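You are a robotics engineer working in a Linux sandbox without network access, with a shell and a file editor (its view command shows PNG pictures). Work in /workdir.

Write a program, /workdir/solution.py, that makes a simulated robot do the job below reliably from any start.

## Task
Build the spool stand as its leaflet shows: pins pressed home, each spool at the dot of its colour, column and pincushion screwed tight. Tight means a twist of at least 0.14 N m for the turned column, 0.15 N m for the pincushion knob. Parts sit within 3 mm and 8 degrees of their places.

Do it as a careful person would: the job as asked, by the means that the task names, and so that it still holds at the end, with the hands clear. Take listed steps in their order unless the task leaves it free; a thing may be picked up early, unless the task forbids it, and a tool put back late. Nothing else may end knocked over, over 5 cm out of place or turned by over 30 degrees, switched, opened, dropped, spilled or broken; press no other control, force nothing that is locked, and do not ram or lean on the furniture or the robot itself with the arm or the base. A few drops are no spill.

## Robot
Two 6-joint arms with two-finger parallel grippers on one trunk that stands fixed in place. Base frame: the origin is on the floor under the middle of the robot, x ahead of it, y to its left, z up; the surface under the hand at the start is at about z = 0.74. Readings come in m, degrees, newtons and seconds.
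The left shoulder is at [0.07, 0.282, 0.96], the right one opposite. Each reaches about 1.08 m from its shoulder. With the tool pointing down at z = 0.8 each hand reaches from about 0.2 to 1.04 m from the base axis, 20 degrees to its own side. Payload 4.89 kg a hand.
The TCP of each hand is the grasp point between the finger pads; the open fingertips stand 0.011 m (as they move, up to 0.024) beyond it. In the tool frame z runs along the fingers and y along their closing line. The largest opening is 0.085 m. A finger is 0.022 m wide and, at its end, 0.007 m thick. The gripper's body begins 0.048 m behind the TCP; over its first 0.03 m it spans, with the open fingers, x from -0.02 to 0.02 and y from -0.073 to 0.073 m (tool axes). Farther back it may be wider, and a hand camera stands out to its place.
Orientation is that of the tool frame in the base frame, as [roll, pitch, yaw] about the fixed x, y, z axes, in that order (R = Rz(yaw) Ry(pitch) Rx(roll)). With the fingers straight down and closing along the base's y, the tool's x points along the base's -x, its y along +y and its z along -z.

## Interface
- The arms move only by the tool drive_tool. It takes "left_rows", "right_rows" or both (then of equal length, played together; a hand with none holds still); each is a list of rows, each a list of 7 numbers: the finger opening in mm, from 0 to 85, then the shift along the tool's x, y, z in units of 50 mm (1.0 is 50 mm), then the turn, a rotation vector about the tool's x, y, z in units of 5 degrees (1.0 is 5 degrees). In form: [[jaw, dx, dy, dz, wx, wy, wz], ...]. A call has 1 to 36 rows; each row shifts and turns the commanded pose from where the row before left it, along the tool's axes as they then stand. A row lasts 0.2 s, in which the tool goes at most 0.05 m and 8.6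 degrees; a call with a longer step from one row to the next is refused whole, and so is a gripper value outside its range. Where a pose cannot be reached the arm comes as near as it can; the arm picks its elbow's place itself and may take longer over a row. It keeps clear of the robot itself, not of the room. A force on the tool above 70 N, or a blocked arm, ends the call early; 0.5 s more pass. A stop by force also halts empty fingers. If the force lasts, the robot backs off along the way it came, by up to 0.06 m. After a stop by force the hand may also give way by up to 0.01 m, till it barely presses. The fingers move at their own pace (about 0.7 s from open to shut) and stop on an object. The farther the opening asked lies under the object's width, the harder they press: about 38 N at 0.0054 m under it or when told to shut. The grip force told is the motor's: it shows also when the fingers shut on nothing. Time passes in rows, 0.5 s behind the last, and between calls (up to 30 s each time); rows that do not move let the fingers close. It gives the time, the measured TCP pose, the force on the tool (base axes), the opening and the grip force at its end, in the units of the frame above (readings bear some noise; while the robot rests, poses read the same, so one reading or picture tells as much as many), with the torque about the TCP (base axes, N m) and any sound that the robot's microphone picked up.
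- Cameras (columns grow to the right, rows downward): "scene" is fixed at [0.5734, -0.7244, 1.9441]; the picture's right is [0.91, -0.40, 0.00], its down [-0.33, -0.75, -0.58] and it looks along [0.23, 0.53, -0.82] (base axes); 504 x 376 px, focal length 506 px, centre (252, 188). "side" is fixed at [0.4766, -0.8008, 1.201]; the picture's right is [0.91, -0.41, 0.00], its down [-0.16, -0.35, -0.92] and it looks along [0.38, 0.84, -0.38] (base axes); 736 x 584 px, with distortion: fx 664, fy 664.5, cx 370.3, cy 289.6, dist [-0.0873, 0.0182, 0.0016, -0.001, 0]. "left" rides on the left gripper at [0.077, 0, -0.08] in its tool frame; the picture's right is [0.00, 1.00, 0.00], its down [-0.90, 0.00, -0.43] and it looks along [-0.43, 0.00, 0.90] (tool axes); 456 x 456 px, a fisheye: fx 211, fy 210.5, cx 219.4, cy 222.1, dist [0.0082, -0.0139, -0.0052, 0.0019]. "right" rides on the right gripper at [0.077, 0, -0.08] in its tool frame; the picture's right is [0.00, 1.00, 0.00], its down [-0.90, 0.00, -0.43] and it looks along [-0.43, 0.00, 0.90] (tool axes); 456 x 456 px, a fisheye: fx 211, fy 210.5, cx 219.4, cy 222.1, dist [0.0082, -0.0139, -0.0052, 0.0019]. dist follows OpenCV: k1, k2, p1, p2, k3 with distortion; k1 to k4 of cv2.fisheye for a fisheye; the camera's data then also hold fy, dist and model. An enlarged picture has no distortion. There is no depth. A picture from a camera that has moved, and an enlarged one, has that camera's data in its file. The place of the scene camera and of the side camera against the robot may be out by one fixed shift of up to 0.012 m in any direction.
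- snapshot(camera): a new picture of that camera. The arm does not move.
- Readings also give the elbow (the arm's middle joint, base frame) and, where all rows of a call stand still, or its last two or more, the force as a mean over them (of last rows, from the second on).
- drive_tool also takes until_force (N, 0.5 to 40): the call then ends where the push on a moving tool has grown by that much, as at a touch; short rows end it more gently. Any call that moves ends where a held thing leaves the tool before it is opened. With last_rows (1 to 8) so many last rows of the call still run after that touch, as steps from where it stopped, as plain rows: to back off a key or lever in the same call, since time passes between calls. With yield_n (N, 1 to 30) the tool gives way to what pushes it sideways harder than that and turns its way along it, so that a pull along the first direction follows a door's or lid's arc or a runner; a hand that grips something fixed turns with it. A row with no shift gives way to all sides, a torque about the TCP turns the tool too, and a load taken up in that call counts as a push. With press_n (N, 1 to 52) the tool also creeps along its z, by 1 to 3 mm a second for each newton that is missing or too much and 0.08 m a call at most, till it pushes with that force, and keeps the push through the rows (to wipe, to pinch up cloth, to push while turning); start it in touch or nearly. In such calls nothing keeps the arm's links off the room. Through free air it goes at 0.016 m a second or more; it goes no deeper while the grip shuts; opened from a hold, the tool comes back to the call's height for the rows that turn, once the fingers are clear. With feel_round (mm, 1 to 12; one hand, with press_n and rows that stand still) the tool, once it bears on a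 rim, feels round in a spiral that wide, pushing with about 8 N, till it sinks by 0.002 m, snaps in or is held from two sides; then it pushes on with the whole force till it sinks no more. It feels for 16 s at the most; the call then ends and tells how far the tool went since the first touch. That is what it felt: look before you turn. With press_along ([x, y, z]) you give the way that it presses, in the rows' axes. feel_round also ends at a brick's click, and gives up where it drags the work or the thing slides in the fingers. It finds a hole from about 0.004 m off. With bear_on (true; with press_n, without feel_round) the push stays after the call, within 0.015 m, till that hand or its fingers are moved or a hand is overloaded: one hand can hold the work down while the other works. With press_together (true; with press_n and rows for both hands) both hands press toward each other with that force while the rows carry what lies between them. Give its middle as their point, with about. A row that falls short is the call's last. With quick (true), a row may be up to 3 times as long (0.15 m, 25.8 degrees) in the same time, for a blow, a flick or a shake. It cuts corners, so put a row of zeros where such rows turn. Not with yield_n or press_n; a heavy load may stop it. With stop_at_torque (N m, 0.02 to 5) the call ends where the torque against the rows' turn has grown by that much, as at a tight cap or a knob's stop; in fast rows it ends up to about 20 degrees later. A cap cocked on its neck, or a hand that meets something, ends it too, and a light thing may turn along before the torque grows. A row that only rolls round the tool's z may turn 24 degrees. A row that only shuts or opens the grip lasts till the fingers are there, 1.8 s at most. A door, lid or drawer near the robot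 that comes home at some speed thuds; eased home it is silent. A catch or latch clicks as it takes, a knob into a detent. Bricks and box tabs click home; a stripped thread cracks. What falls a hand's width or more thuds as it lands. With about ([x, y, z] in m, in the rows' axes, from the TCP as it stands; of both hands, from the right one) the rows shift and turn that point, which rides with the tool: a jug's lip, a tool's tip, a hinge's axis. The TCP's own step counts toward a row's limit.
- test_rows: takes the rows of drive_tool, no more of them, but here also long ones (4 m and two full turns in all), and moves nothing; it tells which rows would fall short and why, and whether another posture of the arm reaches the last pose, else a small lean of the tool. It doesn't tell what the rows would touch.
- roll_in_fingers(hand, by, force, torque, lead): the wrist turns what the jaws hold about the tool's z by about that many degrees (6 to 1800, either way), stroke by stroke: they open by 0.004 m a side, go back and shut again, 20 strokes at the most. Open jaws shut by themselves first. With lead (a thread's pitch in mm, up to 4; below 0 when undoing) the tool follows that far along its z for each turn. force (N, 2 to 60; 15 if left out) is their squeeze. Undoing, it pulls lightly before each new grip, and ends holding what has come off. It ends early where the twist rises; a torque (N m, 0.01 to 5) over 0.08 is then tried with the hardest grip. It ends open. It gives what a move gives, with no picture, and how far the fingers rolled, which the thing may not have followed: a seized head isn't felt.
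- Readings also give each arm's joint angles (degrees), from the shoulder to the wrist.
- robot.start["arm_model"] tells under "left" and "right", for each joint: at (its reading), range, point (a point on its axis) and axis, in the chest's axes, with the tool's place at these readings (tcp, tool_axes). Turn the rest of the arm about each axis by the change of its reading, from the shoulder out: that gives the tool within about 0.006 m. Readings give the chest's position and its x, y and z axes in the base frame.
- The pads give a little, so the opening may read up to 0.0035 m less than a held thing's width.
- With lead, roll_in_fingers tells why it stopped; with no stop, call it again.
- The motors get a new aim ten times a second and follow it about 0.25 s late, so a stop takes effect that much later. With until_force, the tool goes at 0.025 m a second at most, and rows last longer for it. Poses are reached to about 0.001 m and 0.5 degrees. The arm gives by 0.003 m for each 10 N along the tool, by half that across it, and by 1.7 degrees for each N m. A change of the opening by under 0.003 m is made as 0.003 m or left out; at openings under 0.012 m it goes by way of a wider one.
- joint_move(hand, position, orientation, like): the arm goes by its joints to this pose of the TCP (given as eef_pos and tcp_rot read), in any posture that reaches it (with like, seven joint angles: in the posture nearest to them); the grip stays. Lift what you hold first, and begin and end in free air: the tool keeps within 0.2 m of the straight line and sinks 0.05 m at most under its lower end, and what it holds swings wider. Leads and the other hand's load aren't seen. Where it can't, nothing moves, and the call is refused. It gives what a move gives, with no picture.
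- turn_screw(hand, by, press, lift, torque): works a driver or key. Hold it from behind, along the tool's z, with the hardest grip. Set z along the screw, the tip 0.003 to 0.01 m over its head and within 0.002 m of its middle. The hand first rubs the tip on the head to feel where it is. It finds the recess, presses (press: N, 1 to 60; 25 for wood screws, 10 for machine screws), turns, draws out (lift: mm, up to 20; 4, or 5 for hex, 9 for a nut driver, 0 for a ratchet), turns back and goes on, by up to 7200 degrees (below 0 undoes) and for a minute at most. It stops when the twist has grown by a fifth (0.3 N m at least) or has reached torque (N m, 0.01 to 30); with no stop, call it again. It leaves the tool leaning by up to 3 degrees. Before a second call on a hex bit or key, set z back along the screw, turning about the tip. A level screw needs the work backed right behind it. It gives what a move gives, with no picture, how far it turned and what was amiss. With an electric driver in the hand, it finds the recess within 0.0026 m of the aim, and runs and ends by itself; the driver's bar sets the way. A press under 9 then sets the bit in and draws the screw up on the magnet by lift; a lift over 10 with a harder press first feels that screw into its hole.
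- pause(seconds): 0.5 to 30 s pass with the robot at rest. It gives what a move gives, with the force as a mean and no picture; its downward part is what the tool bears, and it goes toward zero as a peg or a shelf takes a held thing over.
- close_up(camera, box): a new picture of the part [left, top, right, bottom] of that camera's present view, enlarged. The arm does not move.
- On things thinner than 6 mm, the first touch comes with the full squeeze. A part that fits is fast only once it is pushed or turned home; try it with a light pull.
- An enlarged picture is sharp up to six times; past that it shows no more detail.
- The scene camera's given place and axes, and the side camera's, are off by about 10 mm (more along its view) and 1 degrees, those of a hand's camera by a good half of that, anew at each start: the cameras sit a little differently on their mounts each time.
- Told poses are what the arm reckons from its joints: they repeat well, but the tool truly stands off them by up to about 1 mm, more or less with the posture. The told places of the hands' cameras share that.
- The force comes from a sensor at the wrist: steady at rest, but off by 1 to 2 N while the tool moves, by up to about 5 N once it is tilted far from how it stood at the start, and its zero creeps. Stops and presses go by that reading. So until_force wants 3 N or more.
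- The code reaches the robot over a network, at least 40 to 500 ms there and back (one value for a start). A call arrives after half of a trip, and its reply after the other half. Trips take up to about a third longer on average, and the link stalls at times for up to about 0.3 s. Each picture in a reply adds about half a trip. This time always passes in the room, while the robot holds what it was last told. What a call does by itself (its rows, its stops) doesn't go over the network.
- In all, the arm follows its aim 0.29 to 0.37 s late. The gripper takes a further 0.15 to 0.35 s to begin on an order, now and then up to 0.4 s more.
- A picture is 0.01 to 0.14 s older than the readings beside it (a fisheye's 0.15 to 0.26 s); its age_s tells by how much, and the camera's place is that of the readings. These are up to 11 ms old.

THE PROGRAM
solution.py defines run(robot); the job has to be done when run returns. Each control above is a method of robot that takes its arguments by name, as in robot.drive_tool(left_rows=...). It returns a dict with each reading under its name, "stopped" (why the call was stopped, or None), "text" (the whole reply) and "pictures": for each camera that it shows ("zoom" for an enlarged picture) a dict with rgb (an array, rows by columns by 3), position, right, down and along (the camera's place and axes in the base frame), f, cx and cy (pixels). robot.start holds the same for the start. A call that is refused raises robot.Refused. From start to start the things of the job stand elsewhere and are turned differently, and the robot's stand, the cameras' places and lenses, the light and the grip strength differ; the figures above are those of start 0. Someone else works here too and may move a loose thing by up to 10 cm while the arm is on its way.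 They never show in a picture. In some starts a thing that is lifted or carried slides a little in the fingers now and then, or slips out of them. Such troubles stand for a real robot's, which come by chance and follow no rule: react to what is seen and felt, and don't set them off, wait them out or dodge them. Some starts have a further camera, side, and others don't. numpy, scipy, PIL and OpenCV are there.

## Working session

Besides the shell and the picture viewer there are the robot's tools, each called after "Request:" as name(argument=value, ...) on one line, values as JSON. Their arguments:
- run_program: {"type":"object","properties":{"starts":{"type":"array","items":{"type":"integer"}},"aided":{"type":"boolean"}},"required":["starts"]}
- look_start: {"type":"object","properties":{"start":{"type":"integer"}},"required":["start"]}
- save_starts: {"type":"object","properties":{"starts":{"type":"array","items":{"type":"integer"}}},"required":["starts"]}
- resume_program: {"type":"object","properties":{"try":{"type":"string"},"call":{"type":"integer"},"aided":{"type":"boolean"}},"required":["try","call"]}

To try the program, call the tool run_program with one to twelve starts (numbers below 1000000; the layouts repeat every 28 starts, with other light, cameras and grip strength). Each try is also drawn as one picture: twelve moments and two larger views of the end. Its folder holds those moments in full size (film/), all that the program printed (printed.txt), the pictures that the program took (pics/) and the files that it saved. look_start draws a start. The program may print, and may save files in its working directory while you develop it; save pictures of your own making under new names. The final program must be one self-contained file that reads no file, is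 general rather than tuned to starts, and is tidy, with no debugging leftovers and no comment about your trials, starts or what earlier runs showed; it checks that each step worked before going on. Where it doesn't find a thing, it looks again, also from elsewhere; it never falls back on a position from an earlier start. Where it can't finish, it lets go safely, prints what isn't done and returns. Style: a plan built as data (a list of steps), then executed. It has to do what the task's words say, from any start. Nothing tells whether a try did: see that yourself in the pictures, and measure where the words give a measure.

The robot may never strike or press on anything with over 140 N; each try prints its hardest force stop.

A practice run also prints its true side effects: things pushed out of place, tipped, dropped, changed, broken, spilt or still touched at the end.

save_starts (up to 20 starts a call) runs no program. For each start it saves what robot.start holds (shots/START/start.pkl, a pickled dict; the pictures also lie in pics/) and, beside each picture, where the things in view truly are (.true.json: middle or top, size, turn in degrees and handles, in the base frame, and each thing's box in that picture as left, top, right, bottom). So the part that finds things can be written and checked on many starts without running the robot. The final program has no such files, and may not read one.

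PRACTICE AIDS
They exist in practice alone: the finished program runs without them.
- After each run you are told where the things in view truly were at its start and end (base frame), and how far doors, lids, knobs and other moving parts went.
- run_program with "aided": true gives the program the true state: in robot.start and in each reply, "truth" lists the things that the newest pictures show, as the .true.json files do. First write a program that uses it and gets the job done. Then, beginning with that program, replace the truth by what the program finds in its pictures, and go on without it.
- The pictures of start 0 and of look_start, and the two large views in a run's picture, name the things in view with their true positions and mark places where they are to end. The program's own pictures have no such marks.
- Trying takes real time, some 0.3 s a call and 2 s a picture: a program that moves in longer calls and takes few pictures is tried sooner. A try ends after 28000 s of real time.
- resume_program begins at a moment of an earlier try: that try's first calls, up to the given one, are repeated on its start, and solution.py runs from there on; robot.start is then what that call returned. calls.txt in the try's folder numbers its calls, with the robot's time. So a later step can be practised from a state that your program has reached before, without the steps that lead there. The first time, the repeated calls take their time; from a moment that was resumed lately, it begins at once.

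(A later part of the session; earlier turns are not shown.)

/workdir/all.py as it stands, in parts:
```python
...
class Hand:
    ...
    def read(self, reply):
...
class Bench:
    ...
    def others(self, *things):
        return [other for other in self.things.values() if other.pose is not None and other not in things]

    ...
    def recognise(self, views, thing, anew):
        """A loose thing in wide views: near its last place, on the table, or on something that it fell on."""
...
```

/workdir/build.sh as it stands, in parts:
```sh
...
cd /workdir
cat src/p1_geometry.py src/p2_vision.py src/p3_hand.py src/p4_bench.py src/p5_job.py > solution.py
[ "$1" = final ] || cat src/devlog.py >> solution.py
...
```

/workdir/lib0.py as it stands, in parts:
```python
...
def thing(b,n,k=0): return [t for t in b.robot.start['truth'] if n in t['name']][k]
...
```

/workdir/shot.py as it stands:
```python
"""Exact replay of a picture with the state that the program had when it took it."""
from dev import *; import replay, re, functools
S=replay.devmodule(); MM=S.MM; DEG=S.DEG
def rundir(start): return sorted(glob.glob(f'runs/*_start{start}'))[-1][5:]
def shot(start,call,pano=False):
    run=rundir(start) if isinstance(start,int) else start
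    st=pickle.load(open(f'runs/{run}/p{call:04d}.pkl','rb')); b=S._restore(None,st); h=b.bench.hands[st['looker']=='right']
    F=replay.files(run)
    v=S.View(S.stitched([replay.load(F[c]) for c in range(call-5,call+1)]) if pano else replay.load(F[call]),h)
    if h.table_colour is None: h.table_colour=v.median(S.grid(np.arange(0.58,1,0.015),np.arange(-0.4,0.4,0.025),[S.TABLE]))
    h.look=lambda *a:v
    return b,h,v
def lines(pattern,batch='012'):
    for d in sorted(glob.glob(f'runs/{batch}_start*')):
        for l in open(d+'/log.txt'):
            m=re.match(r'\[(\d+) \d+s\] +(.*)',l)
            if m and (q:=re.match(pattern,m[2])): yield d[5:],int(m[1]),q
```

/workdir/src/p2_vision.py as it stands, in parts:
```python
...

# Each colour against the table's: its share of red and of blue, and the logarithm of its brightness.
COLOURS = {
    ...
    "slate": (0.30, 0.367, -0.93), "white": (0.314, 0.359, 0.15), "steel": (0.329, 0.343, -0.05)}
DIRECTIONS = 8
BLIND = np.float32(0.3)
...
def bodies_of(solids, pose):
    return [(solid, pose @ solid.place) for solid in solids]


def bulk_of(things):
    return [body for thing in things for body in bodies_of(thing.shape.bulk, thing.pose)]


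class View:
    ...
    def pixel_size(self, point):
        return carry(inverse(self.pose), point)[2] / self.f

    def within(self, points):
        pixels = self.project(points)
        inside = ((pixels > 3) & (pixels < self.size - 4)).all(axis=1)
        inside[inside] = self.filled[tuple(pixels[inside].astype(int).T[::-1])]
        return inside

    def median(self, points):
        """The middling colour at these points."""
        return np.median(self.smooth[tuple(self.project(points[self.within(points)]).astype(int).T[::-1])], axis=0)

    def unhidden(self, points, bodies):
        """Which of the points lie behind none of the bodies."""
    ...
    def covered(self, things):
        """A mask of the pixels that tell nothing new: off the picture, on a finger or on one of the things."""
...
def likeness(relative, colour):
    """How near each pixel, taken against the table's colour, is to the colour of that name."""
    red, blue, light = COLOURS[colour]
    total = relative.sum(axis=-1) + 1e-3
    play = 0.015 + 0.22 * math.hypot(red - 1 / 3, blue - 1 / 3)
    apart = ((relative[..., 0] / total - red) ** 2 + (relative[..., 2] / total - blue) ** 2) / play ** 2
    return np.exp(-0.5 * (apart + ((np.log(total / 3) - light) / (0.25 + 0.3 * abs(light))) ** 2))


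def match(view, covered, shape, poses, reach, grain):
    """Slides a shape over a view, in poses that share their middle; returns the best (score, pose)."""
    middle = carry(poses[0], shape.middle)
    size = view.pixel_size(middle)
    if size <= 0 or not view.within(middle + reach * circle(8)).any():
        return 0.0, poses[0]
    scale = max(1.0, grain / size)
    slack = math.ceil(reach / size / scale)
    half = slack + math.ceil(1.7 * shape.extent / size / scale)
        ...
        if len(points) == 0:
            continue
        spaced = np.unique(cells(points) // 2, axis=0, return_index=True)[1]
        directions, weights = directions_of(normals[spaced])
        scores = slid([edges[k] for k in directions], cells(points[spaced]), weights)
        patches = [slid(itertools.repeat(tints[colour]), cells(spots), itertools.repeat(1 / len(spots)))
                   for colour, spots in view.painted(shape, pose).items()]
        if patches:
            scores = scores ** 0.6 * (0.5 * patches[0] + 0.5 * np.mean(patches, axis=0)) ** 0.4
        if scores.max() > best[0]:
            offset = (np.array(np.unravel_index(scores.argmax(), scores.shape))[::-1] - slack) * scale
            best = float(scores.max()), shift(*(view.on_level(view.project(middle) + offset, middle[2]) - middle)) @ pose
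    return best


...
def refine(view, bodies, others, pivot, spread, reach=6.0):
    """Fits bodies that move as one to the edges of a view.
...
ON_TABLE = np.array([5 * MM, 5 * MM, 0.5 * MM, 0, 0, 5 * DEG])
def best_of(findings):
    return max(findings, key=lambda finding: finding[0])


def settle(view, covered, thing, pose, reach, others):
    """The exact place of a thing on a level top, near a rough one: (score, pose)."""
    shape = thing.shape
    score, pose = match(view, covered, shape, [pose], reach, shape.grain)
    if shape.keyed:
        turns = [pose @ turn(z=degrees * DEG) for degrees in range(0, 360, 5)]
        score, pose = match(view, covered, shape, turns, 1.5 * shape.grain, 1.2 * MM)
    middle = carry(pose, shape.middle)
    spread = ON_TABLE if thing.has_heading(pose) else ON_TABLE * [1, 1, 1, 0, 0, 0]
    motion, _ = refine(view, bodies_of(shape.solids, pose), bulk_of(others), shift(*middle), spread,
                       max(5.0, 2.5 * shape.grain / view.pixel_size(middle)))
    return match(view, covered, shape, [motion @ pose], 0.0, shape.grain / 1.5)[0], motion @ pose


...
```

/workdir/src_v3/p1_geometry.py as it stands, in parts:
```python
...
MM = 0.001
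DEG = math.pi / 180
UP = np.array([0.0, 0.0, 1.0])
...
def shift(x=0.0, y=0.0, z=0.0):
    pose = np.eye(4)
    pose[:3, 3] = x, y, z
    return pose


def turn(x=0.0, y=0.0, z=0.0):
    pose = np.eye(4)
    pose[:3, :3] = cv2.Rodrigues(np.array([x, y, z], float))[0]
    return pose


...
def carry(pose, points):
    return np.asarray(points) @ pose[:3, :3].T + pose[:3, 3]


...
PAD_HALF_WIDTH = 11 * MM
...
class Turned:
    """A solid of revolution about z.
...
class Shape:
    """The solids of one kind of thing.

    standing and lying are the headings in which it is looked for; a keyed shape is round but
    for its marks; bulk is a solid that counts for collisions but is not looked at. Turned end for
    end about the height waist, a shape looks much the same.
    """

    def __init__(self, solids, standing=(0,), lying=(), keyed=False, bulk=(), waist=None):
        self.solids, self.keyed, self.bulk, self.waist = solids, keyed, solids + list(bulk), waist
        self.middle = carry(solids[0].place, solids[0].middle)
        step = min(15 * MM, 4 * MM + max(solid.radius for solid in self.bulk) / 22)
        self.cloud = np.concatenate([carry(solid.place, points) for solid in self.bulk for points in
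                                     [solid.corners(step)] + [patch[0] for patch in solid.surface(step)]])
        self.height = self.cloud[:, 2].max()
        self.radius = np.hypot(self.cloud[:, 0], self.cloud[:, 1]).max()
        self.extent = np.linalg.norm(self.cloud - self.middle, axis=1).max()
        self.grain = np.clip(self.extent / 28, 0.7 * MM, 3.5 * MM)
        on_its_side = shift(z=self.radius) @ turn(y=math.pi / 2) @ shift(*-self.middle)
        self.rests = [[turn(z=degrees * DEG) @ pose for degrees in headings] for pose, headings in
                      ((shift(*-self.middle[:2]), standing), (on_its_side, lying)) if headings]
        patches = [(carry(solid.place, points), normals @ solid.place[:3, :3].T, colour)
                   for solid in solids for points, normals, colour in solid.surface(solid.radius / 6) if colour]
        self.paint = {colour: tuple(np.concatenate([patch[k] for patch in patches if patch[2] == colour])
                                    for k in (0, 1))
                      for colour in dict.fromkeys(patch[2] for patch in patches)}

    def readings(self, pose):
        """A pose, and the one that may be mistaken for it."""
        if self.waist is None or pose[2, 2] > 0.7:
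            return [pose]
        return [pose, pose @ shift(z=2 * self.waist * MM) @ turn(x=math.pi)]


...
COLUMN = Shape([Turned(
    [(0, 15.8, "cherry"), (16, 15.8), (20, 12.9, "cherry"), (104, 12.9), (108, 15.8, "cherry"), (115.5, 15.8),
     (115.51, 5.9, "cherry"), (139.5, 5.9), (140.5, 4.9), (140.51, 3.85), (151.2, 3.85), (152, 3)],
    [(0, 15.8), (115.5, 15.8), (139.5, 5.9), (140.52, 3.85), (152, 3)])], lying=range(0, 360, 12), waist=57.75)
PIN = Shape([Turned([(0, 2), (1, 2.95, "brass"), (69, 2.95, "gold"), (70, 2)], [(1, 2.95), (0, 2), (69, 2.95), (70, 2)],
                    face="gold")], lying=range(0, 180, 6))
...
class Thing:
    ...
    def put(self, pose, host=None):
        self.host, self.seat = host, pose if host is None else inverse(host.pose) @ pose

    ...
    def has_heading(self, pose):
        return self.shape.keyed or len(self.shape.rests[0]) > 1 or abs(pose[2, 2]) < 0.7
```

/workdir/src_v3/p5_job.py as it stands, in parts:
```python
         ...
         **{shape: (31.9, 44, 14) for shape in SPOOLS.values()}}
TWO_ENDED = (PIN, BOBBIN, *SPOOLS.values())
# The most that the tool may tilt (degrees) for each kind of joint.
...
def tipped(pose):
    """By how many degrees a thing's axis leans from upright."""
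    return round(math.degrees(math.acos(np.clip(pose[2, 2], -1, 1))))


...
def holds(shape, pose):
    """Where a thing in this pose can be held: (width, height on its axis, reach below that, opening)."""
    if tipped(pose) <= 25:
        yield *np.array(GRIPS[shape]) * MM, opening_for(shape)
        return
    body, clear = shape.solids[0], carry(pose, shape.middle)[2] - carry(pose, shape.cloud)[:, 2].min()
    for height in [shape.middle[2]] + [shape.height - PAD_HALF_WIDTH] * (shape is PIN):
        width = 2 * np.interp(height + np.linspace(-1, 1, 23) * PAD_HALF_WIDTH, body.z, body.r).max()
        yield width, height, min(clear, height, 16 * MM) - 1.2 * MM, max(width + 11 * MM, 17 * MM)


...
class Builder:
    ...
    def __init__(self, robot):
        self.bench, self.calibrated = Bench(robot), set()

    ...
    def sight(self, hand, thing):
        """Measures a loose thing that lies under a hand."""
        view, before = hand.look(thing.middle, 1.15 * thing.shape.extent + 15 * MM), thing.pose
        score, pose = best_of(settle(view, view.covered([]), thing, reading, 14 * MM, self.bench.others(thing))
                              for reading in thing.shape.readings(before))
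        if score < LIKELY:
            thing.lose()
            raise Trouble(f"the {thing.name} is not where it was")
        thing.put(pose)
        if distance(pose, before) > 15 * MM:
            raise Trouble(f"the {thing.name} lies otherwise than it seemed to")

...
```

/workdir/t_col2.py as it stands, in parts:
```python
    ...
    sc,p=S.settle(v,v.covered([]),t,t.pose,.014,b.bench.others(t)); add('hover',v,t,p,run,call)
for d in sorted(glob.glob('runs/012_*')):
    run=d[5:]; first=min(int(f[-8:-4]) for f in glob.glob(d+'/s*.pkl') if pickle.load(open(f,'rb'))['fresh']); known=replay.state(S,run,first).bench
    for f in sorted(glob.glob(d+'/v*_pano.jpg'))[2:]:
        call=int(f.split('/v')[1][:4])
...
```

```bash
cd /workdir; python - <<'EOF'
s=open('src/p2_vision.py').read()
a=s.index("# Each colour against"); b=s.index("DIRECTIONS = 8")
s=s[:a]+'''# Each colour against the table's: its hue (degrees), its saturation and the logarithm of its brightness.
COLOURS = {
    "red": (11, 0.56, -1.0), "yellow": (50, 0.38, -0.4), "green": (101, 0.22, -0.85), "blue": (-140, 0.31, -0.68),
    "pink": (-23, 0.1, -0.22), "purple": (-92, 0.11, -0.9), "crimson": (-2, 0.3, -0.95), "brass": (44, 0.41, -1.5),
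    "gold": (44, 0.47, -0.85), "cherry": (33, 0.38, -0.8), "maple": (40, 0.18, -0.4), "walnut": (24, 0.24, -1.08),
    "slate": (-146, 0.065, -0.95), "white": (-135, 0.043, 0.17), "steel": (0, 0.0, -0.1)}
'''+s[b:]
a=s.index("    red, blue, light = COLOURS[colour]"); b=s.index("def match(")
s=s[:a]+'''    hue, saturation, light = COLOURS[colour]
    total = relative.sum(axis=-1) + 1e-3
    phases = np.array([0, 120, 240], np.float32) * DEG - hue * DEG
    apart = (((relative @ np.cos(phases) / total - saturation) / (0.02 + 0.3 * saturation)) ** 2
             + (relative @ np.sin(phases) / total / (0.022 + 0.07 * saturation)) ** 2)
    return np.exp(-0.5 * (apart + ((np.log(total / 3) - light) / (0.25 + 0.3 * abs(light))) ** 2))


'''+s[b:]
s=s.replace("scores = scores ** 0.6 * (0.5 * patches[0] + 0.5 * np.mean(patches, axis=0)) ** 0.4","scores = scores ** 0.6 * (patches[0] * np.mean(patches, axis=0)) ** 0.2")
a=s.index("def settle(")
s=s[:a]+'''def tip_shows(view, shape, pose):
    """How plainly the thin end of a shape shows where this pose puts it."""
    tip = carry(pose, shape.tip)
    tip = tip[view.within(tip) & view.unhidden(tip, view.fingers + bodies_of(shape.trunk, pose))]
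    return likeness(view.median(tip) / view.hand.table_colour, next(iter(shape.paint))) if len(tip) > 2 else BLIND


def settle(view, covered, thing, pose, reach, others):
    """The exact place of a thing on a level top, near a rough one and whichever way round: (score, pose)."""
    shape, found = thing.shape, []
    for reading in shape.readings(pose):
        _, pose = match(view, covered, shape, [reading], reach, shape.grain)
        if shape.keyed:
            turns = [pose @ turn(z=degrees * DEG) for degrees in range(0, 360, 5)]
            _, pose = match(view, covered, shape, turns, 1.5 * shape.grain, 1.2 * MM)
        middle = carry(pose, shape.middle)
        spread = ON_TABLE if thing.has_heading(pose) else ON_TABLE * [1, 1, 1, 0, 0, 0]
        pose = refine(view, bodies_of(shape.solids, pose), bulk_of(others), shift(*middle), spread,
                      max(5.0, 2.5 * shape.grain / view.pixel_size(middle)))[0] @ pose
        score, _ = match(view, covered, shape, [pose], 0.0, shape.grain / 1.5)
        found.append((score + 0.5 * tip_shows(view, shape, pose), score, pose))
    return best_of(found)[1:]


def search(views, thing, rests, others, spots, reach):
    """Looks for a thing in each way of resting round each of the spots; returns the best (score, pose).

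    Of two likely places, the one that a second view bears out is taken.
    """
    shape, masks, rough, ranked = thing.shape, {view: view.covered(others) for view in views}, [], [(0.0, 0.0, None)]
    for view, rest, spot in itertools.product(views, rests, spots):
        score, pose = match(view, masks[view], shape, [shift(*spot) @ pose for pose in rest], reach, 1.3 * shape.grain)
        if score > BLIND:
            rough.append((score, pose, view))
    for _, pose, view in sorted(rough, key=lambda entry: -entry[0])[:6]:
        score, pose = settle(view, masks[view], thing, pose, 10 * MM + shape.grain, others)
        backing = [match(second, masks[second], shape, [pose], 20 * MM, shape.grain)[0]
                   for second in views if second is not view]
        ranked.append((score + max([0.7 * score] + backing), score, pose))
    return best_of(ranked)[1:]
'''
open('src/p2_vision.py','w').write(s)

s=open('src/p1_geometry.py').read()
s=s.replace('''    for its marks; bulk is a solid that counts for collisions but is not looked at. Turned end for
    end about the height waist, a shape looks much the same.
''','''    for its marks; bulk is a solid that counts for collisions but is not looked at. Turned end for
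    end about the height waist, a shape looks much the same, but for the tip that stands out of its trunk.
''')
s=s.replace('''        self.grain = np.clip(self.extent / 28, 0.7 * MM, 3.5 * MM)
''','''        self.grain = np.clip(self.extent / 28, 0.7 * MM, 3.5 * MM)
        shoulder_height = 2 * waist if waist else self.height / MM
        self.trunk = [Turned([(0, self.radius / MM), (shoulder_height, self.radius / MM)], [])]
        self.tip = np.outer(np.arange(shoulder_height + 5, self.height / MM - 14, 2), UP) * MM
''')
open('src/p1_geometry.py','w').write(s)

s=open('src/p5_job.py').read()
s=s.replace('''        score, pose = best_of(settle(view, view.covered([]), thing, reading, 14 * MM, self.bench.others(thing))
                              for reading in thing.shape.readings(before))
''','''        score, pose = settle(view, view.covered([]), thing, before, 14 * MM, self.bench.others(thing))
''')
s=s.replace('''    for height in [shape.middle[2]] + [shape.height - PAD_HALF_WIDTH] * (shape is PIN):
''','''    for height in [shape.middle[2], *np.array(FURTHER_HOLDS.get(shape, ())) * MM]:
''')
s=s.replace('''TWO_ENDED = ''','''# Where else than at its middle a lying part may be held.
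FURTHER_HOLDS = {PIN: (59,), COLUMN: (45, 91)}
TWO_ENDED = ''')
open('src/p5_job.py','w').write(s)
EOF
cat > t_hov.py <<'EOF'
from shot import *
import collections
seen=set(); out=collections.defaultdict(list)
for run,call,q in lines(r'settle (.*?) score (\S+) .* at \[(.*?)\] truth-est \[(.*?)\]',*sys.argv[1:]):
    if (run,call) in seen or call<58 or q[1]=='base' and call<62: continue
    seen.add((run,call)); truth=(np.array(q[3].split(),float)+np.array(q[4].split(),float))*MM
    b,h,v=shot(run,call); t=b.bench.things[q[1]]
    sc,p=S.settle(v,v.covered([]),t,t.pose,.014,b.bench.others(t)); err=(truth-S.carry(p,[0,0,t.shape.height/2]))/MM
    extra=''
    if 'spool' in t.name:
        wrong=max(S.settle(v,v.covered([]),o,p,.003,[])[0] for o in b.bench.things.values() if 'spool' in o.name and o is not t); out['wrong colour'].append(wrong)
    if t.name=='column' and S.tipped(p)>45: extra=[round(float(S.tip_shows(v,t.shape,r)),2) for r in t.shape.readings(p)]
    if np.abs(err).max()>2 or sc<.48 or extra: print(run,call,t.name,round(sc,2),'old',q[2],err.round(1),extra,flush=True)
    if np.abs(err).max()<5: out[t.name.split()[0]].append(sc)
for k,x in out.items(): print(k,len(x),np.percentile(x,[0,50,100]).round(2))
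EOF
cat > t_pano.py <<'EOF'
from shot import *
for d in sorted(glob.glob('runs/012_*'))[int(sys.argv[1])::2]:
    run=d[5:]; calls=[int(f.split('/v')[1][:4]) for f in sorted(glob.glob(d+'/v*_pano.jpg'))]
    cal=max(c for r,c,q in lines('calibrated') if r==run); pair=[c for c in calls if c>cal][:2]
    truth={}
    for r,c,q in lines(r'recognise (.*?) [\d.]+ \[(.*?)\] tipped \d+ truth-est \[(.*?)\]'):
        if r==run and c>=pair[1] and q[1] not in truth: truth[q[1]]=(np.array(q[2].split(),float)+np.array(q[3].split(),float))*MM
    b0,h0,v0=shot(run,pair[0],True); b,h,v=shot(run,pair[1],True); bench=b.bench; msg=[]; t0=time.time()
    for t in bench.things.values():
        if t.host is None:
            sc,p=bench.recognise([v0,v],t,True)
            if sc>S.LIKELY: t.put(p)
            e=min([np.linalg.norm((x-S.carry(p,[0,0,t.shape.height/2]))[:2])/MM for n,x in truth.items() if n.split()[0]==t.name.split()[0]] or [0]) if p is not None else 0
            msg.append(f"{t.name[:3]} {sc:.2f}"+(f'!{e:.0f}' if e>7 else ''))
    print(run[-3:],f'{time.time()-t0:.0f}s',' '.join(msg),flush=True)
EOF
export OMP_NUM_THREADS=1; python t_hov.py > tmp/h.txt 2>&1 & timeout 560 python t_pano.py 1; wait; cat tmp/h.txt
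```

```text
301 49s lea 0.66 bas 0.77 rac 0.76 col 0.66 dec 0.68 red 0.69 yel 0.67 gre 0.71 blu 0.69 pin 0.58 kno 0.58 bob 0.61 bob 0.56 thi 0.46
303 47s lea 0.60 bas 0.78 rac 0.58 col 0.58 dec 0.65 red 0.63 yel 0.67 gre 0.68 blu 0.68 pin 0.68 kno 0.53 bob 0.49 bob 0.55 thi 0.58
305 46s lea 0.66 bas 0.72 rac 0.78 col 0.66 dec 0.65 red 0.66 yel 0.70 gre 0.65 blu 0.64 pin 0.60 kno 0.61 bob 0.51 bob 0.48 thi 0.54
307 47s lea 0.66 bas 0.73 rac 0.76 col 0.76 dec 0.65 red 0.64 yel 0.66 gre 0.66 blu 0.66!7 pin 0.49 kno 0.49!8 bob 0.53 bob 0.56 thi 0.53
309 46s lea 0.63 bas 0.74 rac 0.61 col 0.63 dec 0.67 red 0.69 yel 0.70 gre 0.64 blu 0.65 pin 0.67 kno 0.58 bob 0.59 bob 0.53 thi 0.49
311 39s lea 0.66 bas 0.72 rac 0.67 col 0.60 dec 0.67 red 0.66 yel 0.73 gre 0.69 blu 0.60 pin 0.71 kno 0.65 bob 0.45 bob 0.49 thi 0.47
012_start300 77 base 0.71 old 0.76 [ 0.1  0.2 -7. ] 
012_start300 84 base 0.73 old 0.75 [ 0.3  0.6 -7.1] 
012_start301 107 base 0.77 old 0.77 [ 0.3  0.1 -6.8] 
012_start301 115 base 0.77 old 0.76 [ 0.5  0.4 -6.9] 
012_start301 117 column 0.68 old 0.71 [0.2 0.2 1.3] [0.55, 0.01]
012_start301 130 column 0.59 old 0.63 [-0.3  0.2  0.6] [0.94, 0.3]
012_start302 76 base 0.72 old 0.74 [-0.3 -0.1 -6.8] 
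012_start302 83 base 0.73 old 0.75 [-0.7  0.5 -6.9] 
012_start302 86 column 0.43 old 0.43 [ 0.5 -1.2  1.5] [0.98, 0.3]
012_start302 99 column 0.63 old 0.62 [-0.9  0.4  0.4] [0.88, 0.3]
012_start303 64 base 0.77 old 0.70 [ 0.3 -1.  -4.9] 
012_start303 66 base 0.78 old 0.74 [-0.4  0.4 -5.4] 
012_start303 68 base 0.77 old 0.75 [-0.7  0.6 -5.3] 
012_start303 70 base 0.8 old 0.78 [ 0.1 -0.7 -5. ] 
012_start303 72 base 0.77 old 0.75 [-1.   0.3 -5.4] 
012_start303 74 base 0.72 old 0.66 [ 0.3 -1.4 -5.1] 
012_start303 129 base 0.82 old 0.79 [ 0.5 -0.2 -7. ] 
012_start303 136 base 0.81 old 0.78 [-0.1  0.3 -7.2] 
012_start303 139 column 0.51 old 0.49 [ 0.7 -0.7  0.5] [0.62, 0.3]
012_start303 154 column 0.46 old 0.48 [ 3.6 -1.3 -0.4] [0.95, 0.3]
012_start303 174 column 0.62 old 0.49 [0.2 0.1 1.2] [0.44, 0.03]
012_start303 192 column 0.6 old 0.56 [-0.9  0.8  0.4] [0.9, 0.3]
012_start304 93 column 0.58 old 0.57 [-0.7  0.5  0.3] [0.96, 0.3]
012_start305 61 column 0.56 old 0.54 [0.7 0.3 1. ] [0.81, 0.01]
012_start305 75 column 0.6 old 0.63 [-0.5  0.2  0.1] [0.79, 0.3]
012_start305 93 column 0.57 old 0.45 [-0.2  0.2  1.3] [0.39, 0.05]
012_start305 112 column 0.53 old 0.53 [-1.1  0.7  1.1] [0.77, 0.3]
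012_start306 76 base 0.78 old 0.80 [ 0.5  0.  -6.9] 
012_start306 84 base 0.79 old 0.80 [ 0.5 -0.4 -7. ] 
012_start306 86 column 0.59 old 0.64 [-0.1 -0.8  0.7] [0.87, 0.3]
012_start307 68 base 0.74 old 0.73 [ 0.3 -0.3 -6.7] 
012_start307 71 column 0.17 old 0.16 [-20.3  41.8   0.6] [0.3, 0.01]
012_start307 91 column 0.63 old 0.59 [ 0.2 -0.6  1.4] [0.67, 0.05]
012_start308 106 base 0.75 old 0.76 [-0.2  0.2 -6.9] 
012_start308 113 base 0.76 old 0.75 [-0.1  0.5 -7.1] 
012_start308 115 column 0.54 old 0.52 [-0.4  0.4  1.3] [0.76, 0.07]
012_start309 67 base 0.74 old 0.74 [ 0.3 -0.6 -6.9] 
012_start309 70 column 0.52 old 0.50 [-0.6  0.7  0. ] [0.83, 0.3]
012_start310 67 base 0.74 old 0.75 [-0.3  0.3 -6.8] 
012_start310 70 column 0.59 old 0.61 [-1.3 -0.4  0.3] [0.82, 0.3]
012_start311 92 red spool 0.18 old 0.83 [ 191.9 -255.     0.2] 
012_start311 106 base 0.73 old 0.73 [ 0.4 -0.4 -6.9] 
012_start311 113 base 0.72 old 0.71 [ 0.  -0.4 -7.2] 
012_start311 116 column 0.61 old 0.60 [-0.4  0.4  1.6] [0.59, 0.0]
012_start311 295 red spool 0.14 old 0.48 [ 267.4 -191.2   -0.3] 
column 30 [0.43 0.61 0.68]
wrong colour 56 [0.08 0.22 0.79]
red 10 [0.67 0.7  0.76]
yellow 14 [0.67 0.74 0.81]
green 10 [0.66 0.76 0.79]
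blue 10 [0.67 0.77 0.79]
pink 10 [0.74 0.77 0.79]
deck 13 [0.52 0.67 0.75]
knob 16 [0.55 0.68 0.71]
bobbin 44 [0.5  0.62 0.69]
thimble 6 [0.53 0.63 0.68]
base 2 [0.77 0.79 0.8 ]
```

```bash
cd /workdir && ls && cat build.sh && wc -l src/*.py && ./build.sh && wc -l solution.py
```

```text
__pycache__
all.py
ba0.py
build.sh
data.py
dev.py
exp.py
fit0.py
lg
lib0.py
meas.py
meas2.py
mk.py
mont.py
pics
rect.py
replay.py
runs
shot.py
shots
solution.py
src
src_v2
src_v3
start0
t_24.py
t_col.py
t_col2.py
t_col3.py
t_colhead.py
t_colours.py
t_det.py
t_dry.py
t_fing.py
t_hand.py
t_hand2.py
t_hov.py
t_hover.py
t_k.py
t_kin.py
t_knob.py
t_leaf.py
t_leaf2.py
t_lost.py
t_mock.py
t_mount.py
t_pano.py
t_pin.py
t_pin2.py
t_prof.py
t_rim.py
t_shape.py
t_shape_col.py
t_st.py
t_th.py
t_th2.py
t_v3.py
t_v3b.py
t_wall.py
t_wide.py
t_x.py
tmp
truthlib.py
vis0.py
#!/bin/bash
# build.sh [final] | build.sh resume RUN CALL [last step] | build.sh drop N
cd /workdir
cat src/p1_geometry.py src/p2_vision.py src/p3_hand.py src/p4_bench.py src/p5_job.py > solution.py
[ "$1" = final ] || cat src/devlog.py >> solution.py
[ "$1" = resume ] && echo "_RESUME = ($3, '$(base64 -w0 runs/$2/s$(printf %04d $3).pkl)', ${4:-99})" >> solution.py
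[ "$1" = drop ] && echo "_INJECT = $2" >> solution.py
python -m py_compile solution.py && wc -l solution.py
  133 src/devlog.py
  426 src/p1_geometry.py
  324 src/p2_vision.py
  211 src/p3_hand.py
  186 src/p4_bench.py
  543 src/p5_job.py
 1823 total
1823 solution.py
1823 solution.py
```

```bash
cd /workdir && cat src/p1_geometry.py
```

```text
"""Builds the spool stand of the leaflet.

Every part is a solid model that is fitted to the edges in the hand cameras' pictures: on the
table before it is taken, in the fingers before it is put in, and in its place afterwards.
Lengths are in metres and angles in radians, except in the tables of shapes (mm) and where a
name says otherwise. A pose is a 4 x 4 matrix; a part's origin is the middle of its foot.
"""
import itertools
import math
from dataclasses import dataclass, replace

import cv2
import numpy as np
from scipy.optimize import least_squares
from scipy.spatial import cKDTree
from scipy.spatial.transform import Rotation

MM = 0.001
DEG = math.pi / 180
UP = np.array([0.0, 0.0, 1.0])
TABLE = 0.74


class Trouble(Exception):
    """An attempt did not work; it may be tried again after a fresh look."""


# ---------------------------------------------------------------- poses

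def shift(x=0.0, y=0.0, z=0.0):
    pose = np.eye(4)
    pose[:3, 3] = x, y, z
    return pose


def turn(x=0.0, y=0.0, z=0.0):
    pose = np.eye(4)
    pose[:3, :3] = cv2.Rodrigues(np.array([x, y, z], float))[0]
    return pose


def frame(axes, origin):
    pose = shift(*origin)
    pose[:3, :3] = axes
    return pose


def inverse(pose):
    return frame(pose[:3, :3].T, -pose[:3, :3].T @ pose[:3, 3])


def carry(pose, points):
    return np.asarray(points) @ pose[:3, :3].T + pose[:3, 3]


def rotation_between(a, b):
    """The rotation vector from pose a to pose b, in a's axes."""
    return Rotation.from_matrix(a[:3, :3].T @ b[:3, :3]).as_rotvec()


def distance(a, b):
    return float(np.linalg.norm(a[:3, 3] - b[:3, 3]))


def blend(a, b, share):
    pose = a @ turn(*(share * rotation_between(a, b)))
    pose[:3, 3] = a[:3, 3] + share * (b[:3, 3] - a[:3, 3])
    return pose


def raised(pose, height):
    return shift(z=height) @ pose


def heading(vector):
    return math.atan2(vector[1], vector[0])


def wrapped(angle):
    return (angle + math.pi) % (2 * math.pi) - math.pi


def unit(vectors):
    return vectors / (np.linalg.norm(vectors, axis=-1, keepdims=True) + 1e-12)


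def circle(count):
    angles = (np.arange(count) + 0.5) * 2 * math.pi / count
    return np.stack([np.cos(angles), np.sin(angles), 0 * angles], axis=1)


def hand_axes(azimuth, tilt):
    """Tool axes with the camera toward the azimuth; a tilt above zero raises the camera."""
    return turn(z=azimuth) @ turn(y=-tilt) @ turn(x=math.pi)


# ---------------------------------------------------------------- the arms

SHOULDER = np.array([0.06, 0.42, 0.96])
UPPER_ARM, FOREARM, WRIST_ASIDE, WRIST_AHEAD, WRIST_TO_TCP = 0.425, 0.392, 0.134, 0.100, 0.242


def shoulder(side):
    return SHOULDER * [1, side, 1]


def arm_plane(pan):
    return np.array([math.cos(pan), math.sin(pan), 0.0]), np.array([-math.sin(pan), math.cos(pan), 0.0])


def elbow_angles(out, up):
    """The upper arm's and the forearm's angles from upright that reach so far out and up."""
    bend = math.acos(min(1.0, (out ** 2 + up ** 2 - UPPER_ARM ** 2 - FOREARM ** 2) / (2 * UPPER_ARM * FOREARM)))
    upper = math.atan2(out, up) - math.atan2(FOREARM * math.sin(bend), UPPER_ARM + FOREARM * math.cos(bend))
    return upper, upper + bend


def arm_span(joints):
    """How far out and up the upper arm and the forearm reach together."""
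    return [UPPER_ARM, FOREARM] @ np.column_stack([np.sin(joints[1:3]), np.cos(joints[1:3])])


def posture(side, tool):
    """The joints for a pose: pan, upper arm, forearm and wrist link from upright, sideways lean and roll."""
    x, y, z = tool[:3, :3].T
    wrist = tool[:3, 3] - WRIST_TO_TCP * z - shoulder(side)
    pan = heading(wrist) + side * math.asin(min(1.0, WRIST_ASIDE / math.hypot(wrist[0], wrist[1])))
    ahead, across = arm_plane(pan)
    pitch = math.atan2(z @ ahead, -z[2])
    link = ahead * math.cos(pitch) + UP * math.sin(pitch)
    knuckle = wrist - WRIST_AHEAD * link
    return np.array([pan, *elbow_angles(knuckle @ ahead, knuckle[2]), pitch,
                     math.asin(np.clip(z @ across, -1, 1)), math.atan2(y @ -link, x @ -link)])


def joints_for(side, tool, spare=5 * MM):
    """The posture for a pose, or None where the arm has not so much reach to spare."""
    joints = posture(side, tool)
    fore, pitch, lean, roll = joints[2:] / DEG
    span = arm_span(joints)
    fits = (span[0] > 0.12 and 0.3 < np.linalg.norm(span) < UPPER_ARM + FOREARM - spare - 0.01 * MM
            and abs(lean) < 62 and abs(pitch) < 80 and abs(roll) < 176 - spare / MM and fore + pitch > 40)
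    return joints if fits else None


def lifted(joints, height):
    """The posture with the tool so much higher; at full stretch the tool also comes nearer."""
    span = arm_span(joints)
    longest, up = max(np.linalg.norm(span), UPPER_ARM + FOREARM - 5 * MM), span[1] + height
    out = min(span[0], math.sqrt(max(longest ** 2 - up ** 2, 0.0)))
    return np.array([joints[0], *elbow_angles(out, up), *joints[3:]])


def arm_at(side, joints):
    """The tool's pose, and the arm's links as (start, end, radius)."""
    pan, upper, fore, pitch, lean, roll = joints
    ahead, across = arm_plane(pan)
    inward = -side * across
    elbow = shoulder(side) + UPPER_ARM * (ahead * math.sin(upper) + UP * math.cos(upper))
    knuckle = elbow + FOREARM * (ahead * math.sin(fore) + UP * math.cos(fore))
    link = ahead * math.cos(pitch) + UP * math.sin(pitch)
    wrist = knuckle + WRIST_ASIDE * inward + WRIST_AHEAD * link
    z = math.cos(lean) * (ahead * math.sin(pitch) - UP * math.cos(pitch)) + math.sin(lean) * across
    axes = np.column_stack([-link, np.cross(link, z), z])
    tool = frame(axes, wrist + WRIST_TO_TCP * z) @ turn(z=-roll)
    links = [(shoulder(side) + 0.138 * inward, elbow + 0.138 * inward, 0.07),
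             (elbow, knuckle, 0.055),
             (knuckle - 0.02 * inward, knuckle + WRIST_ASIDE * inward, 0.05),
             (wrist - (WRIST_AHEAD + 0.02) * link, wrist, 0.05),
             (wrist - 0.02 * z, wrist + 0.085 * z, 0.047)]
    return tool, links


# ---------------------------------------------------------------- the gripper

PAD_HALF_WIDTH = 11 * MM
WIDEST = 85 * MM


def fingertip(gap):
    """How far the fingertips stand beyond the TCP at this opening."""
    return 24.2 * MM - 57.15 * MM + math.sqrt((57.15 * MM) ** 2 - (gap / 2 - 5.3 * MM) ** 2)


def gripper_boxes(gap):
    """The gripper as boxes in the tool frame: (box, low or high corner, xyz)."""
    y, tip = gap / 2 / MM, fingertip(gap) / MM
    finger = [((-11, y, tip - 38), (11, y + 7, tip)),
              ((-8, y + 7, tip - 40), (8, y + 13, tip - 6)),
              ((-20, y, -50), (20, y + 22, tip - 38)),
              ((-15, y + 20, -50), (15, y + 31, tip - 44))]
    other = [((a[0], -b[1], a[2]), (b[0], -a[1], b[2])) for a, b in finger]
    wide = max(58, y + 31)
    body = [((-20, -wide, -100), (20, wide, -48)),
            ((-37, -37, -160), (37, 37, -99)),
            ((-55, -18, -126), (-20, 18, -83)),
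            ((30, -8, -130), (72, 8, -98)),
            ((64, -15, -118), (102, 15, -78))]
    return np.array(finger + other + body) * MM


# ---------------------------------------------------------------- solids

class Turned:
    """A solid of revolution about z.

    outline holds (z, radius, colour from there up); rings are the circles (z, radius) that
    show as edges; bore holds (z, radius) of a hole; face is the colour of the top.
    """

    def __init__(self, outline, rings, bore=((0, 0),), face=None, place=np.eye(4)):
        self.z, self.r = np.array([row[:2] for row in outline], float).T * MM
        self.colours = [row[2] if len(row) > 2 else None for row in outline]
        facets = np.vstack([[0, -1], np.column_stack([np.diff(self.z), -np.diff(self.r)]), [0, 1]])
        self.creases = [(z * MM, r * MM, None) for z, r in rings] + [
            (z, r, facets[k:k + 2]) for k, (z, r) in enumerate(zip(self.z, self.r))
            if all(math.dist(ring, (z / MM, r / MM)) > 0.6 for ring in rings)]
        self.bore = np.array(bore, float).T * MM
        self.face, self.place = face, place
        self.middle = np.array([0, 0, (self.z[0] + self.z[-1]) / 2])
        self.radius = math.hypot(self.r.max(), (self.z[-1] - self.z[0]) / 2)

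    def holds(self, points, skin=0.25 * MM):
        r, z = np.hypot(points[..., 0], points[..., 1]), points[..., 2]
        hole = np.interp(z, *self.bore)
        return ((z > self.z[0] + skin) & (z < self.z[-1] - skin)
                & (r < np.interp(z, self.z, self.r) - skin) & ((r > hole + skin) | (hole == 0)))

    def edges(self, eye):
        """Points on the rings and on the silhouette as seen from the eye, with their tangents."""
        points, tangents = [np.zeros((0, 3))], [np.zeros((0, 3))]
        for z, r, facets in self.creases:
            spokes = circle(int(np.clip(r / MM * 4, 16, 80)))
            if facets is not None:
                facing = np.column_stack([spokes @ eye - r, np.full(len(spokes), eye[2] - z)]) @ facets.T
                spokes = spokes[facing[:, 0] * facing[:, 1] < 0]
            points.append(spokes * r + UP * z)
            tangents.append(np.cross(UP, spokes))
        for z0, z1, r0, r1 in zip(self.z, self.z[1:], self.r, self.r[1:]):
            if z1 - z0 < 0.5 * MM:
                continue
            count = int(np.clip((z1 - z0) / (0.8 * MM), 1, 30))
            z = z0 + (np.arange(count) + 0.5) / count * (z1 - z0)
            r, slope = np.interp(z, self.z, self.r), (r1 - r0) / (z1 - z0)
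            grazing = (r + slope * (eye[2] - z)) / max(math.hypot(eye[0], eye[1]), 1e-6)
            z, r, grazing = (a[np.abs(grazing) < 1] for a in (z, r, grazing))
            for sign in (1, -1):
                angle = heading(eye) + sign * np.arccos(grazing)
                spokes = np.stack([np.cos(angle), np.sin(angle), 0 * angle], axis=1)
                points.append(spokes * r[:, None] + UP * z[:, None])
                tangents.append(unit(np.cross(spokes - UP * slope, eye - points[-1])))
        return np.concatenate(points), np.concatenate(tangents)

    def surface(self, step):
        """Patches of the surface as (points, normals, colour)."""
        profile = list(zip(self.z, self.r)) + [(self.z[-1], self.bore[1, -1])]
        for (z0, r0), (z1, r1), colour in zip(profile, profile[1:], self.colours[:-1] + [self.face]):
            length = math.hypot(z1 - z0, r1 - r0)
            count = max(1, round(length / step))
            for share in (np.arange(count) + 0.5) / count if length > 0 else ():
                r = r0 + share * (r1 - r0)
                spokes = circle(max(8, int(2 * math.pi * r / step)))
                yield (spokes * r + UP * (z0 + share * (z1 - z0)),
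                       (spokes * (z1 - z0) + UP * (r0 - r1)) / length, colour)

    def corners(self, step):
        return np.concatenate([circle(max(8, int(2 * math.pi * r / step))) * r + UP * z
                               for z, r in zip(self.z, self.r)])


class Block:
    """A box between two corners, in the frame place."""

    def __init__(self, low, high, colour=None, place=np.eye(4)):
        self.low, self.high = np.array(low) * MM, np.array(high) * MM
        self.colour, self.place = colour, place
        self.middle = (self.low + self.high) / 2
        self.radius = np.linalg.norm(self.high - self.low) / 2

    def holds(self, points, skin=0.25 * MM):
        return ((points > self.low + skin) & (points < self.high - skin)).all(axis=-1)

    def lattice(self, step, flat):
        """Points all over the box, with each axis in flat held at its two ends."""
        ticks = [np.array([a, b]) if axis in flat else
                 a + (b - a) * (np.arange(n := max(1, round((b - a) / step))) + 0.5) / n
                 for axis, (a, b) in enumerate(zip(self.low, self.high))]
        return np.stack(np.meshgrid(*ticks), axis=-1).reshape(-1, 3)

    def edges(self, eye):
        lines = [self.lattice(self.radius / 25, {0, 1, 2} - {axis}) for axis in range(3)]
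        return np.concatenate(lines), np.repeat(np.eye(3), [len(line) for line in lines], axis=0)

    def surface(self, step):
        for axis in range(3):
            points = self.lattice(step, {axis})
            yield points, np.sign(points - self.middle) * np.eye(3)[axis], self.colour

    def corners(self, step):
        return np.concatenate([self.lattice(step, {0, 1, 2} - {axis}) for axis in range(3)])


class Shape:
    """The solids of one kind of thing.

    standing and lying are the headings in which it is looked for; a keyed shape is round but
    for its marks; bulk is a solid that counts for collisions but is not looked at. Turned end for
    end about the height waist, a shape looks much the same, but for the tip that stands out of its trunk.
    """

    def __init__(self, solids, standing=(0,), lying=(), keyed=False, bulk=(), waist=None):
        self.solids, self.keyed, self.bulk, self.waist = solids, keyed, solids + list(bulk), waist
        self.middle = carry(solids[0].place, solids[0].middle)
        step = min(15 * MM, 4 * MM + max(solid.radius for solid in self.bulk) / 22)
        self.cloud = np.concatenate([carry(solid.place, points) for solid in self.bulk for points in
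                                     [solid.corners(step)] + [patch[0] for patch in solid.surface(step)]])
        self.height = self.cloud[:, 2].max()
        self.radius = np.hypot(self.cloud[:, 0], self.cloud[:, 1]).max()
        self.extent = np.linalg.norm(self.cloud - self.middle, axis=1).max()
        self.grain = np.clip(self.extent / 28, 0.7 * MM, 3.5 * MM)
        shoulder_height = 2 * waist if waist else self.height / MM
        self.trunk = [Turned([(0, self.radius / MM), (shoulder_height, self.radius / MM)], [])]
        self.tip = np.outer(np.arange(shoulder_height + 5, self.height / MM - 14, 2), UP) * MM
        on_its_side = shift(z=self.radius) @ turn(y=math.pi / 2) @ shift(*-self.middle)
        self.rests = [[turn(z=degrees * DEG) @ pose for degrees in headings] for pose, headings in
                      ((shift(*-self.middle[:2]), standing), (on_its_side, lying)) if headings]
        patches = [(carry(solid.place, points), normals @ solid.place[:3, :3].T, colour)
                   for solid in solids for points, normals, colour in solid.surface(solid.radius / 6) if colour]
        self.paint = {colour: tuple(np.concatenate([patch[k] for patch in patches if patch[2] == colour])
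                                    for k in (0, 1))
                      for colour in dict.fromkeys(patch[2] for patch in patches)}

    def readings(self, pose):
        """A pose, and the one that may be mistaken for it."""
        if self.waist is None or pose[2, 2] > 0.7:
            return [pose]
        return [pose, pose @ shift(z=2 * self.waist * MM) @ turn(x=math.pi)]


def around(radius, degrees, height=0.0):
    return turn(z=degrees * DEG) @ shift(radius * MM, 0, height * MM)


def reel(colour, radius, core, flange, height, bore, face):
    return Shape([Turned(
        [(0, radius), (flange, radius), (flange + 0.01, core, colour), (height - flange - 0.01, core),
         (height - flange, radius), (height, radius)],
        [(0, radius), (flange + 0.1, core), (height - flange, radius), (height, radius), (height, bore + 1),
         (height - 1, bore)],
        bore=[(0, bore + 1), (1, bore), (height - 1, bore), (height, bore + 1)], face=face)], lying=range(0, 180, 20))


# The x axis of the base points at its red dot, that of the deck at its thimble post.
DOT_DEGREES = {"red": 0, "yellow": 72, "green": 144, "blue": 216, "pink": 288}

BASE = Shape(
    [Turned([(0, 83.3, "walnut"), (22.4, 83.3), (24, 82)], [(0.5, 83.3), (22.4, 83.3)], face="walnut"),
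     Turned([(24, 3.95), (36, 3.95), (37, 3)], [(37, 3)])]
    + [Turned([(24, 5.25), (24.1, 5.25)], [(24.1, 5.25)], face=colour, place=around(75.9, degrees))
       for colour, degrees in DOT_DEGREES.items()], keyed=True)
COLUMN = Shape([Turned(
    [(0, 15.8, "cherry"), (16, 15.8), (20, 12.9, "cherry"), (104, 12.9), (108, 15.8, "cherry"), (115.5, 15.8),
     (115.51, 5.9, "cherry"), (139.5, 5.9), (140.5, 4.9), (140.51, 3.85), (151.2, 3.85), (152, 3)],
    [(0, 15.8), (115.5, 15.8), (139.5, 5.9), (140.52, 3.85), (152, 3)])], lying=range(0, 360, 12), waist=57.75)
PIN = Shape([Turned([(0, 2), (1, 2.95, "brass"), (69, 2.95, "gold"), (70, 2)], [(1, 2.95), (0, 2), (69, 2.95), (70, 2)],
                    face="gold")], lying=range(0, 180, 6))
DECK = Shape(
    [Turned([(0, 57.8), (5.8, 57.8), (7.8, 55.8, "maple"), (7.81, 15), (25.8, 15)],
            [(5.8, 57.8), (7.8, 55.8), (7.9, 15), (25.8, 15), (25.8, 6.3)], bore=[(0, 6.3)], face="maple"),
     Turned([(7.8, 6, "cherry"), (22, 6), (23.7, 4.5)], [(7.9, 6), (23.7, 4.5)], face="cherry", place=around(43, 0))]
    + [Turned([(7.8, 2.5), (20, 2.5), (22.8, 1.1)], [(7.9, 2.5), (22.8, 1.1)], place=around(43, degrees))
       for degrees in (120, 240)], keyed=True)
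KNOB = Shape([Turned(
    [(0, 14), (4.7, 14), (4.71, 23.85), (17.8, 23.85)]
    + [(17.81 + 19.7 * math.sin(a * DEG), 23.3 * math.cos(a * DEG), "crimson") for a in range(0, 90, 5)],
    [(4.71, 23.85), (17.8, 23.85)])])
SPOOLS = {colour: reel(colour, 15.95, 14.65, 4.1, 49.6, 3.5, "white") for colour in DOT_DEGREES}
BOBBIN = reel("purple", 10.3, 9.55, 0.9, 11.5, 3.05, None)
THIMBLE = Shape([Turned([(0, 9.95), (3.5, 9.25, "steel"), (18.8, 8.4, "steel"), (22.3, 5.95)],
                        [(0, 9.95), (22.3, 5.95)], face="steel")], lying=range(0, 360, 24), waist=11.15)
RACK = Shape([Block((-22, -105, 0), (22, 105, 26), "slate")], standing=range(0, 180, 9))
RACK_SLOTS = [shift(0, y * MM, 6 * MM) for y in (-80, -40, 0, 40, 80)]
LEANING = turn(y=30 * DEG)
LEAFLET = Shape(
    [Turned([(0, 34.5), (0.3, 34.5)], [(0.3, 34.5), (0.3, 23)], bore=[(0, 23)], face="walnut",
            place=LEANING @ shift(0, -136 * MM, 48 * MM) @ turn(y=-90 * DEG)),
     Block((0, -212.5, 0), (1, 212.5, 98), "white", LEANING)],
    standing=range(-30, 31, 4), bulk=[Block((0, -212.5, 98), (3, 212.5, 303), None, LEANING)])


class Thing:
    """Something on the table, in a hand or in the stand.

    seat is its pose on its host, or in the room if it has none, and None till it has been seen.
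    A thing that is fast is pressed or screwed home; one that is upset may lie on its side.
    """

    def __init__(self, name, shape):
        self.name, self.shape = name, shape
        self.host, self.seat, self.fast, self.upset = None, None, False, False

    @property
    def pose(self):
        if self.host is None:
            return self.seat
        return None if self.host.pose is None else self.host.pose @ self.seat

    @property
    def middle(self):
        return carry(self.pose, self.shape.middle)

    @property
    def loose(self):
        return self.host is None or isinstance(self.host, Thing) and self.host.shape is RACK

    def put(self, pose, host=None):
        self.host, self.seat = host, pose if host is None else inverse(host.pose) @ pose

    def lose(self):
        self.host, self.seat, self.fast, self.upset = None, None, False, True

    def rides_on(self, other):
        return self.host is other or isinstance(self.host, Thing) and self.host.rides_on(other)

    def has_heading(self, pose):
        return self.shape.keyed or len(self.shape.rests[0]) > 1 or abs(pose[2, 2]) < 0.7
```

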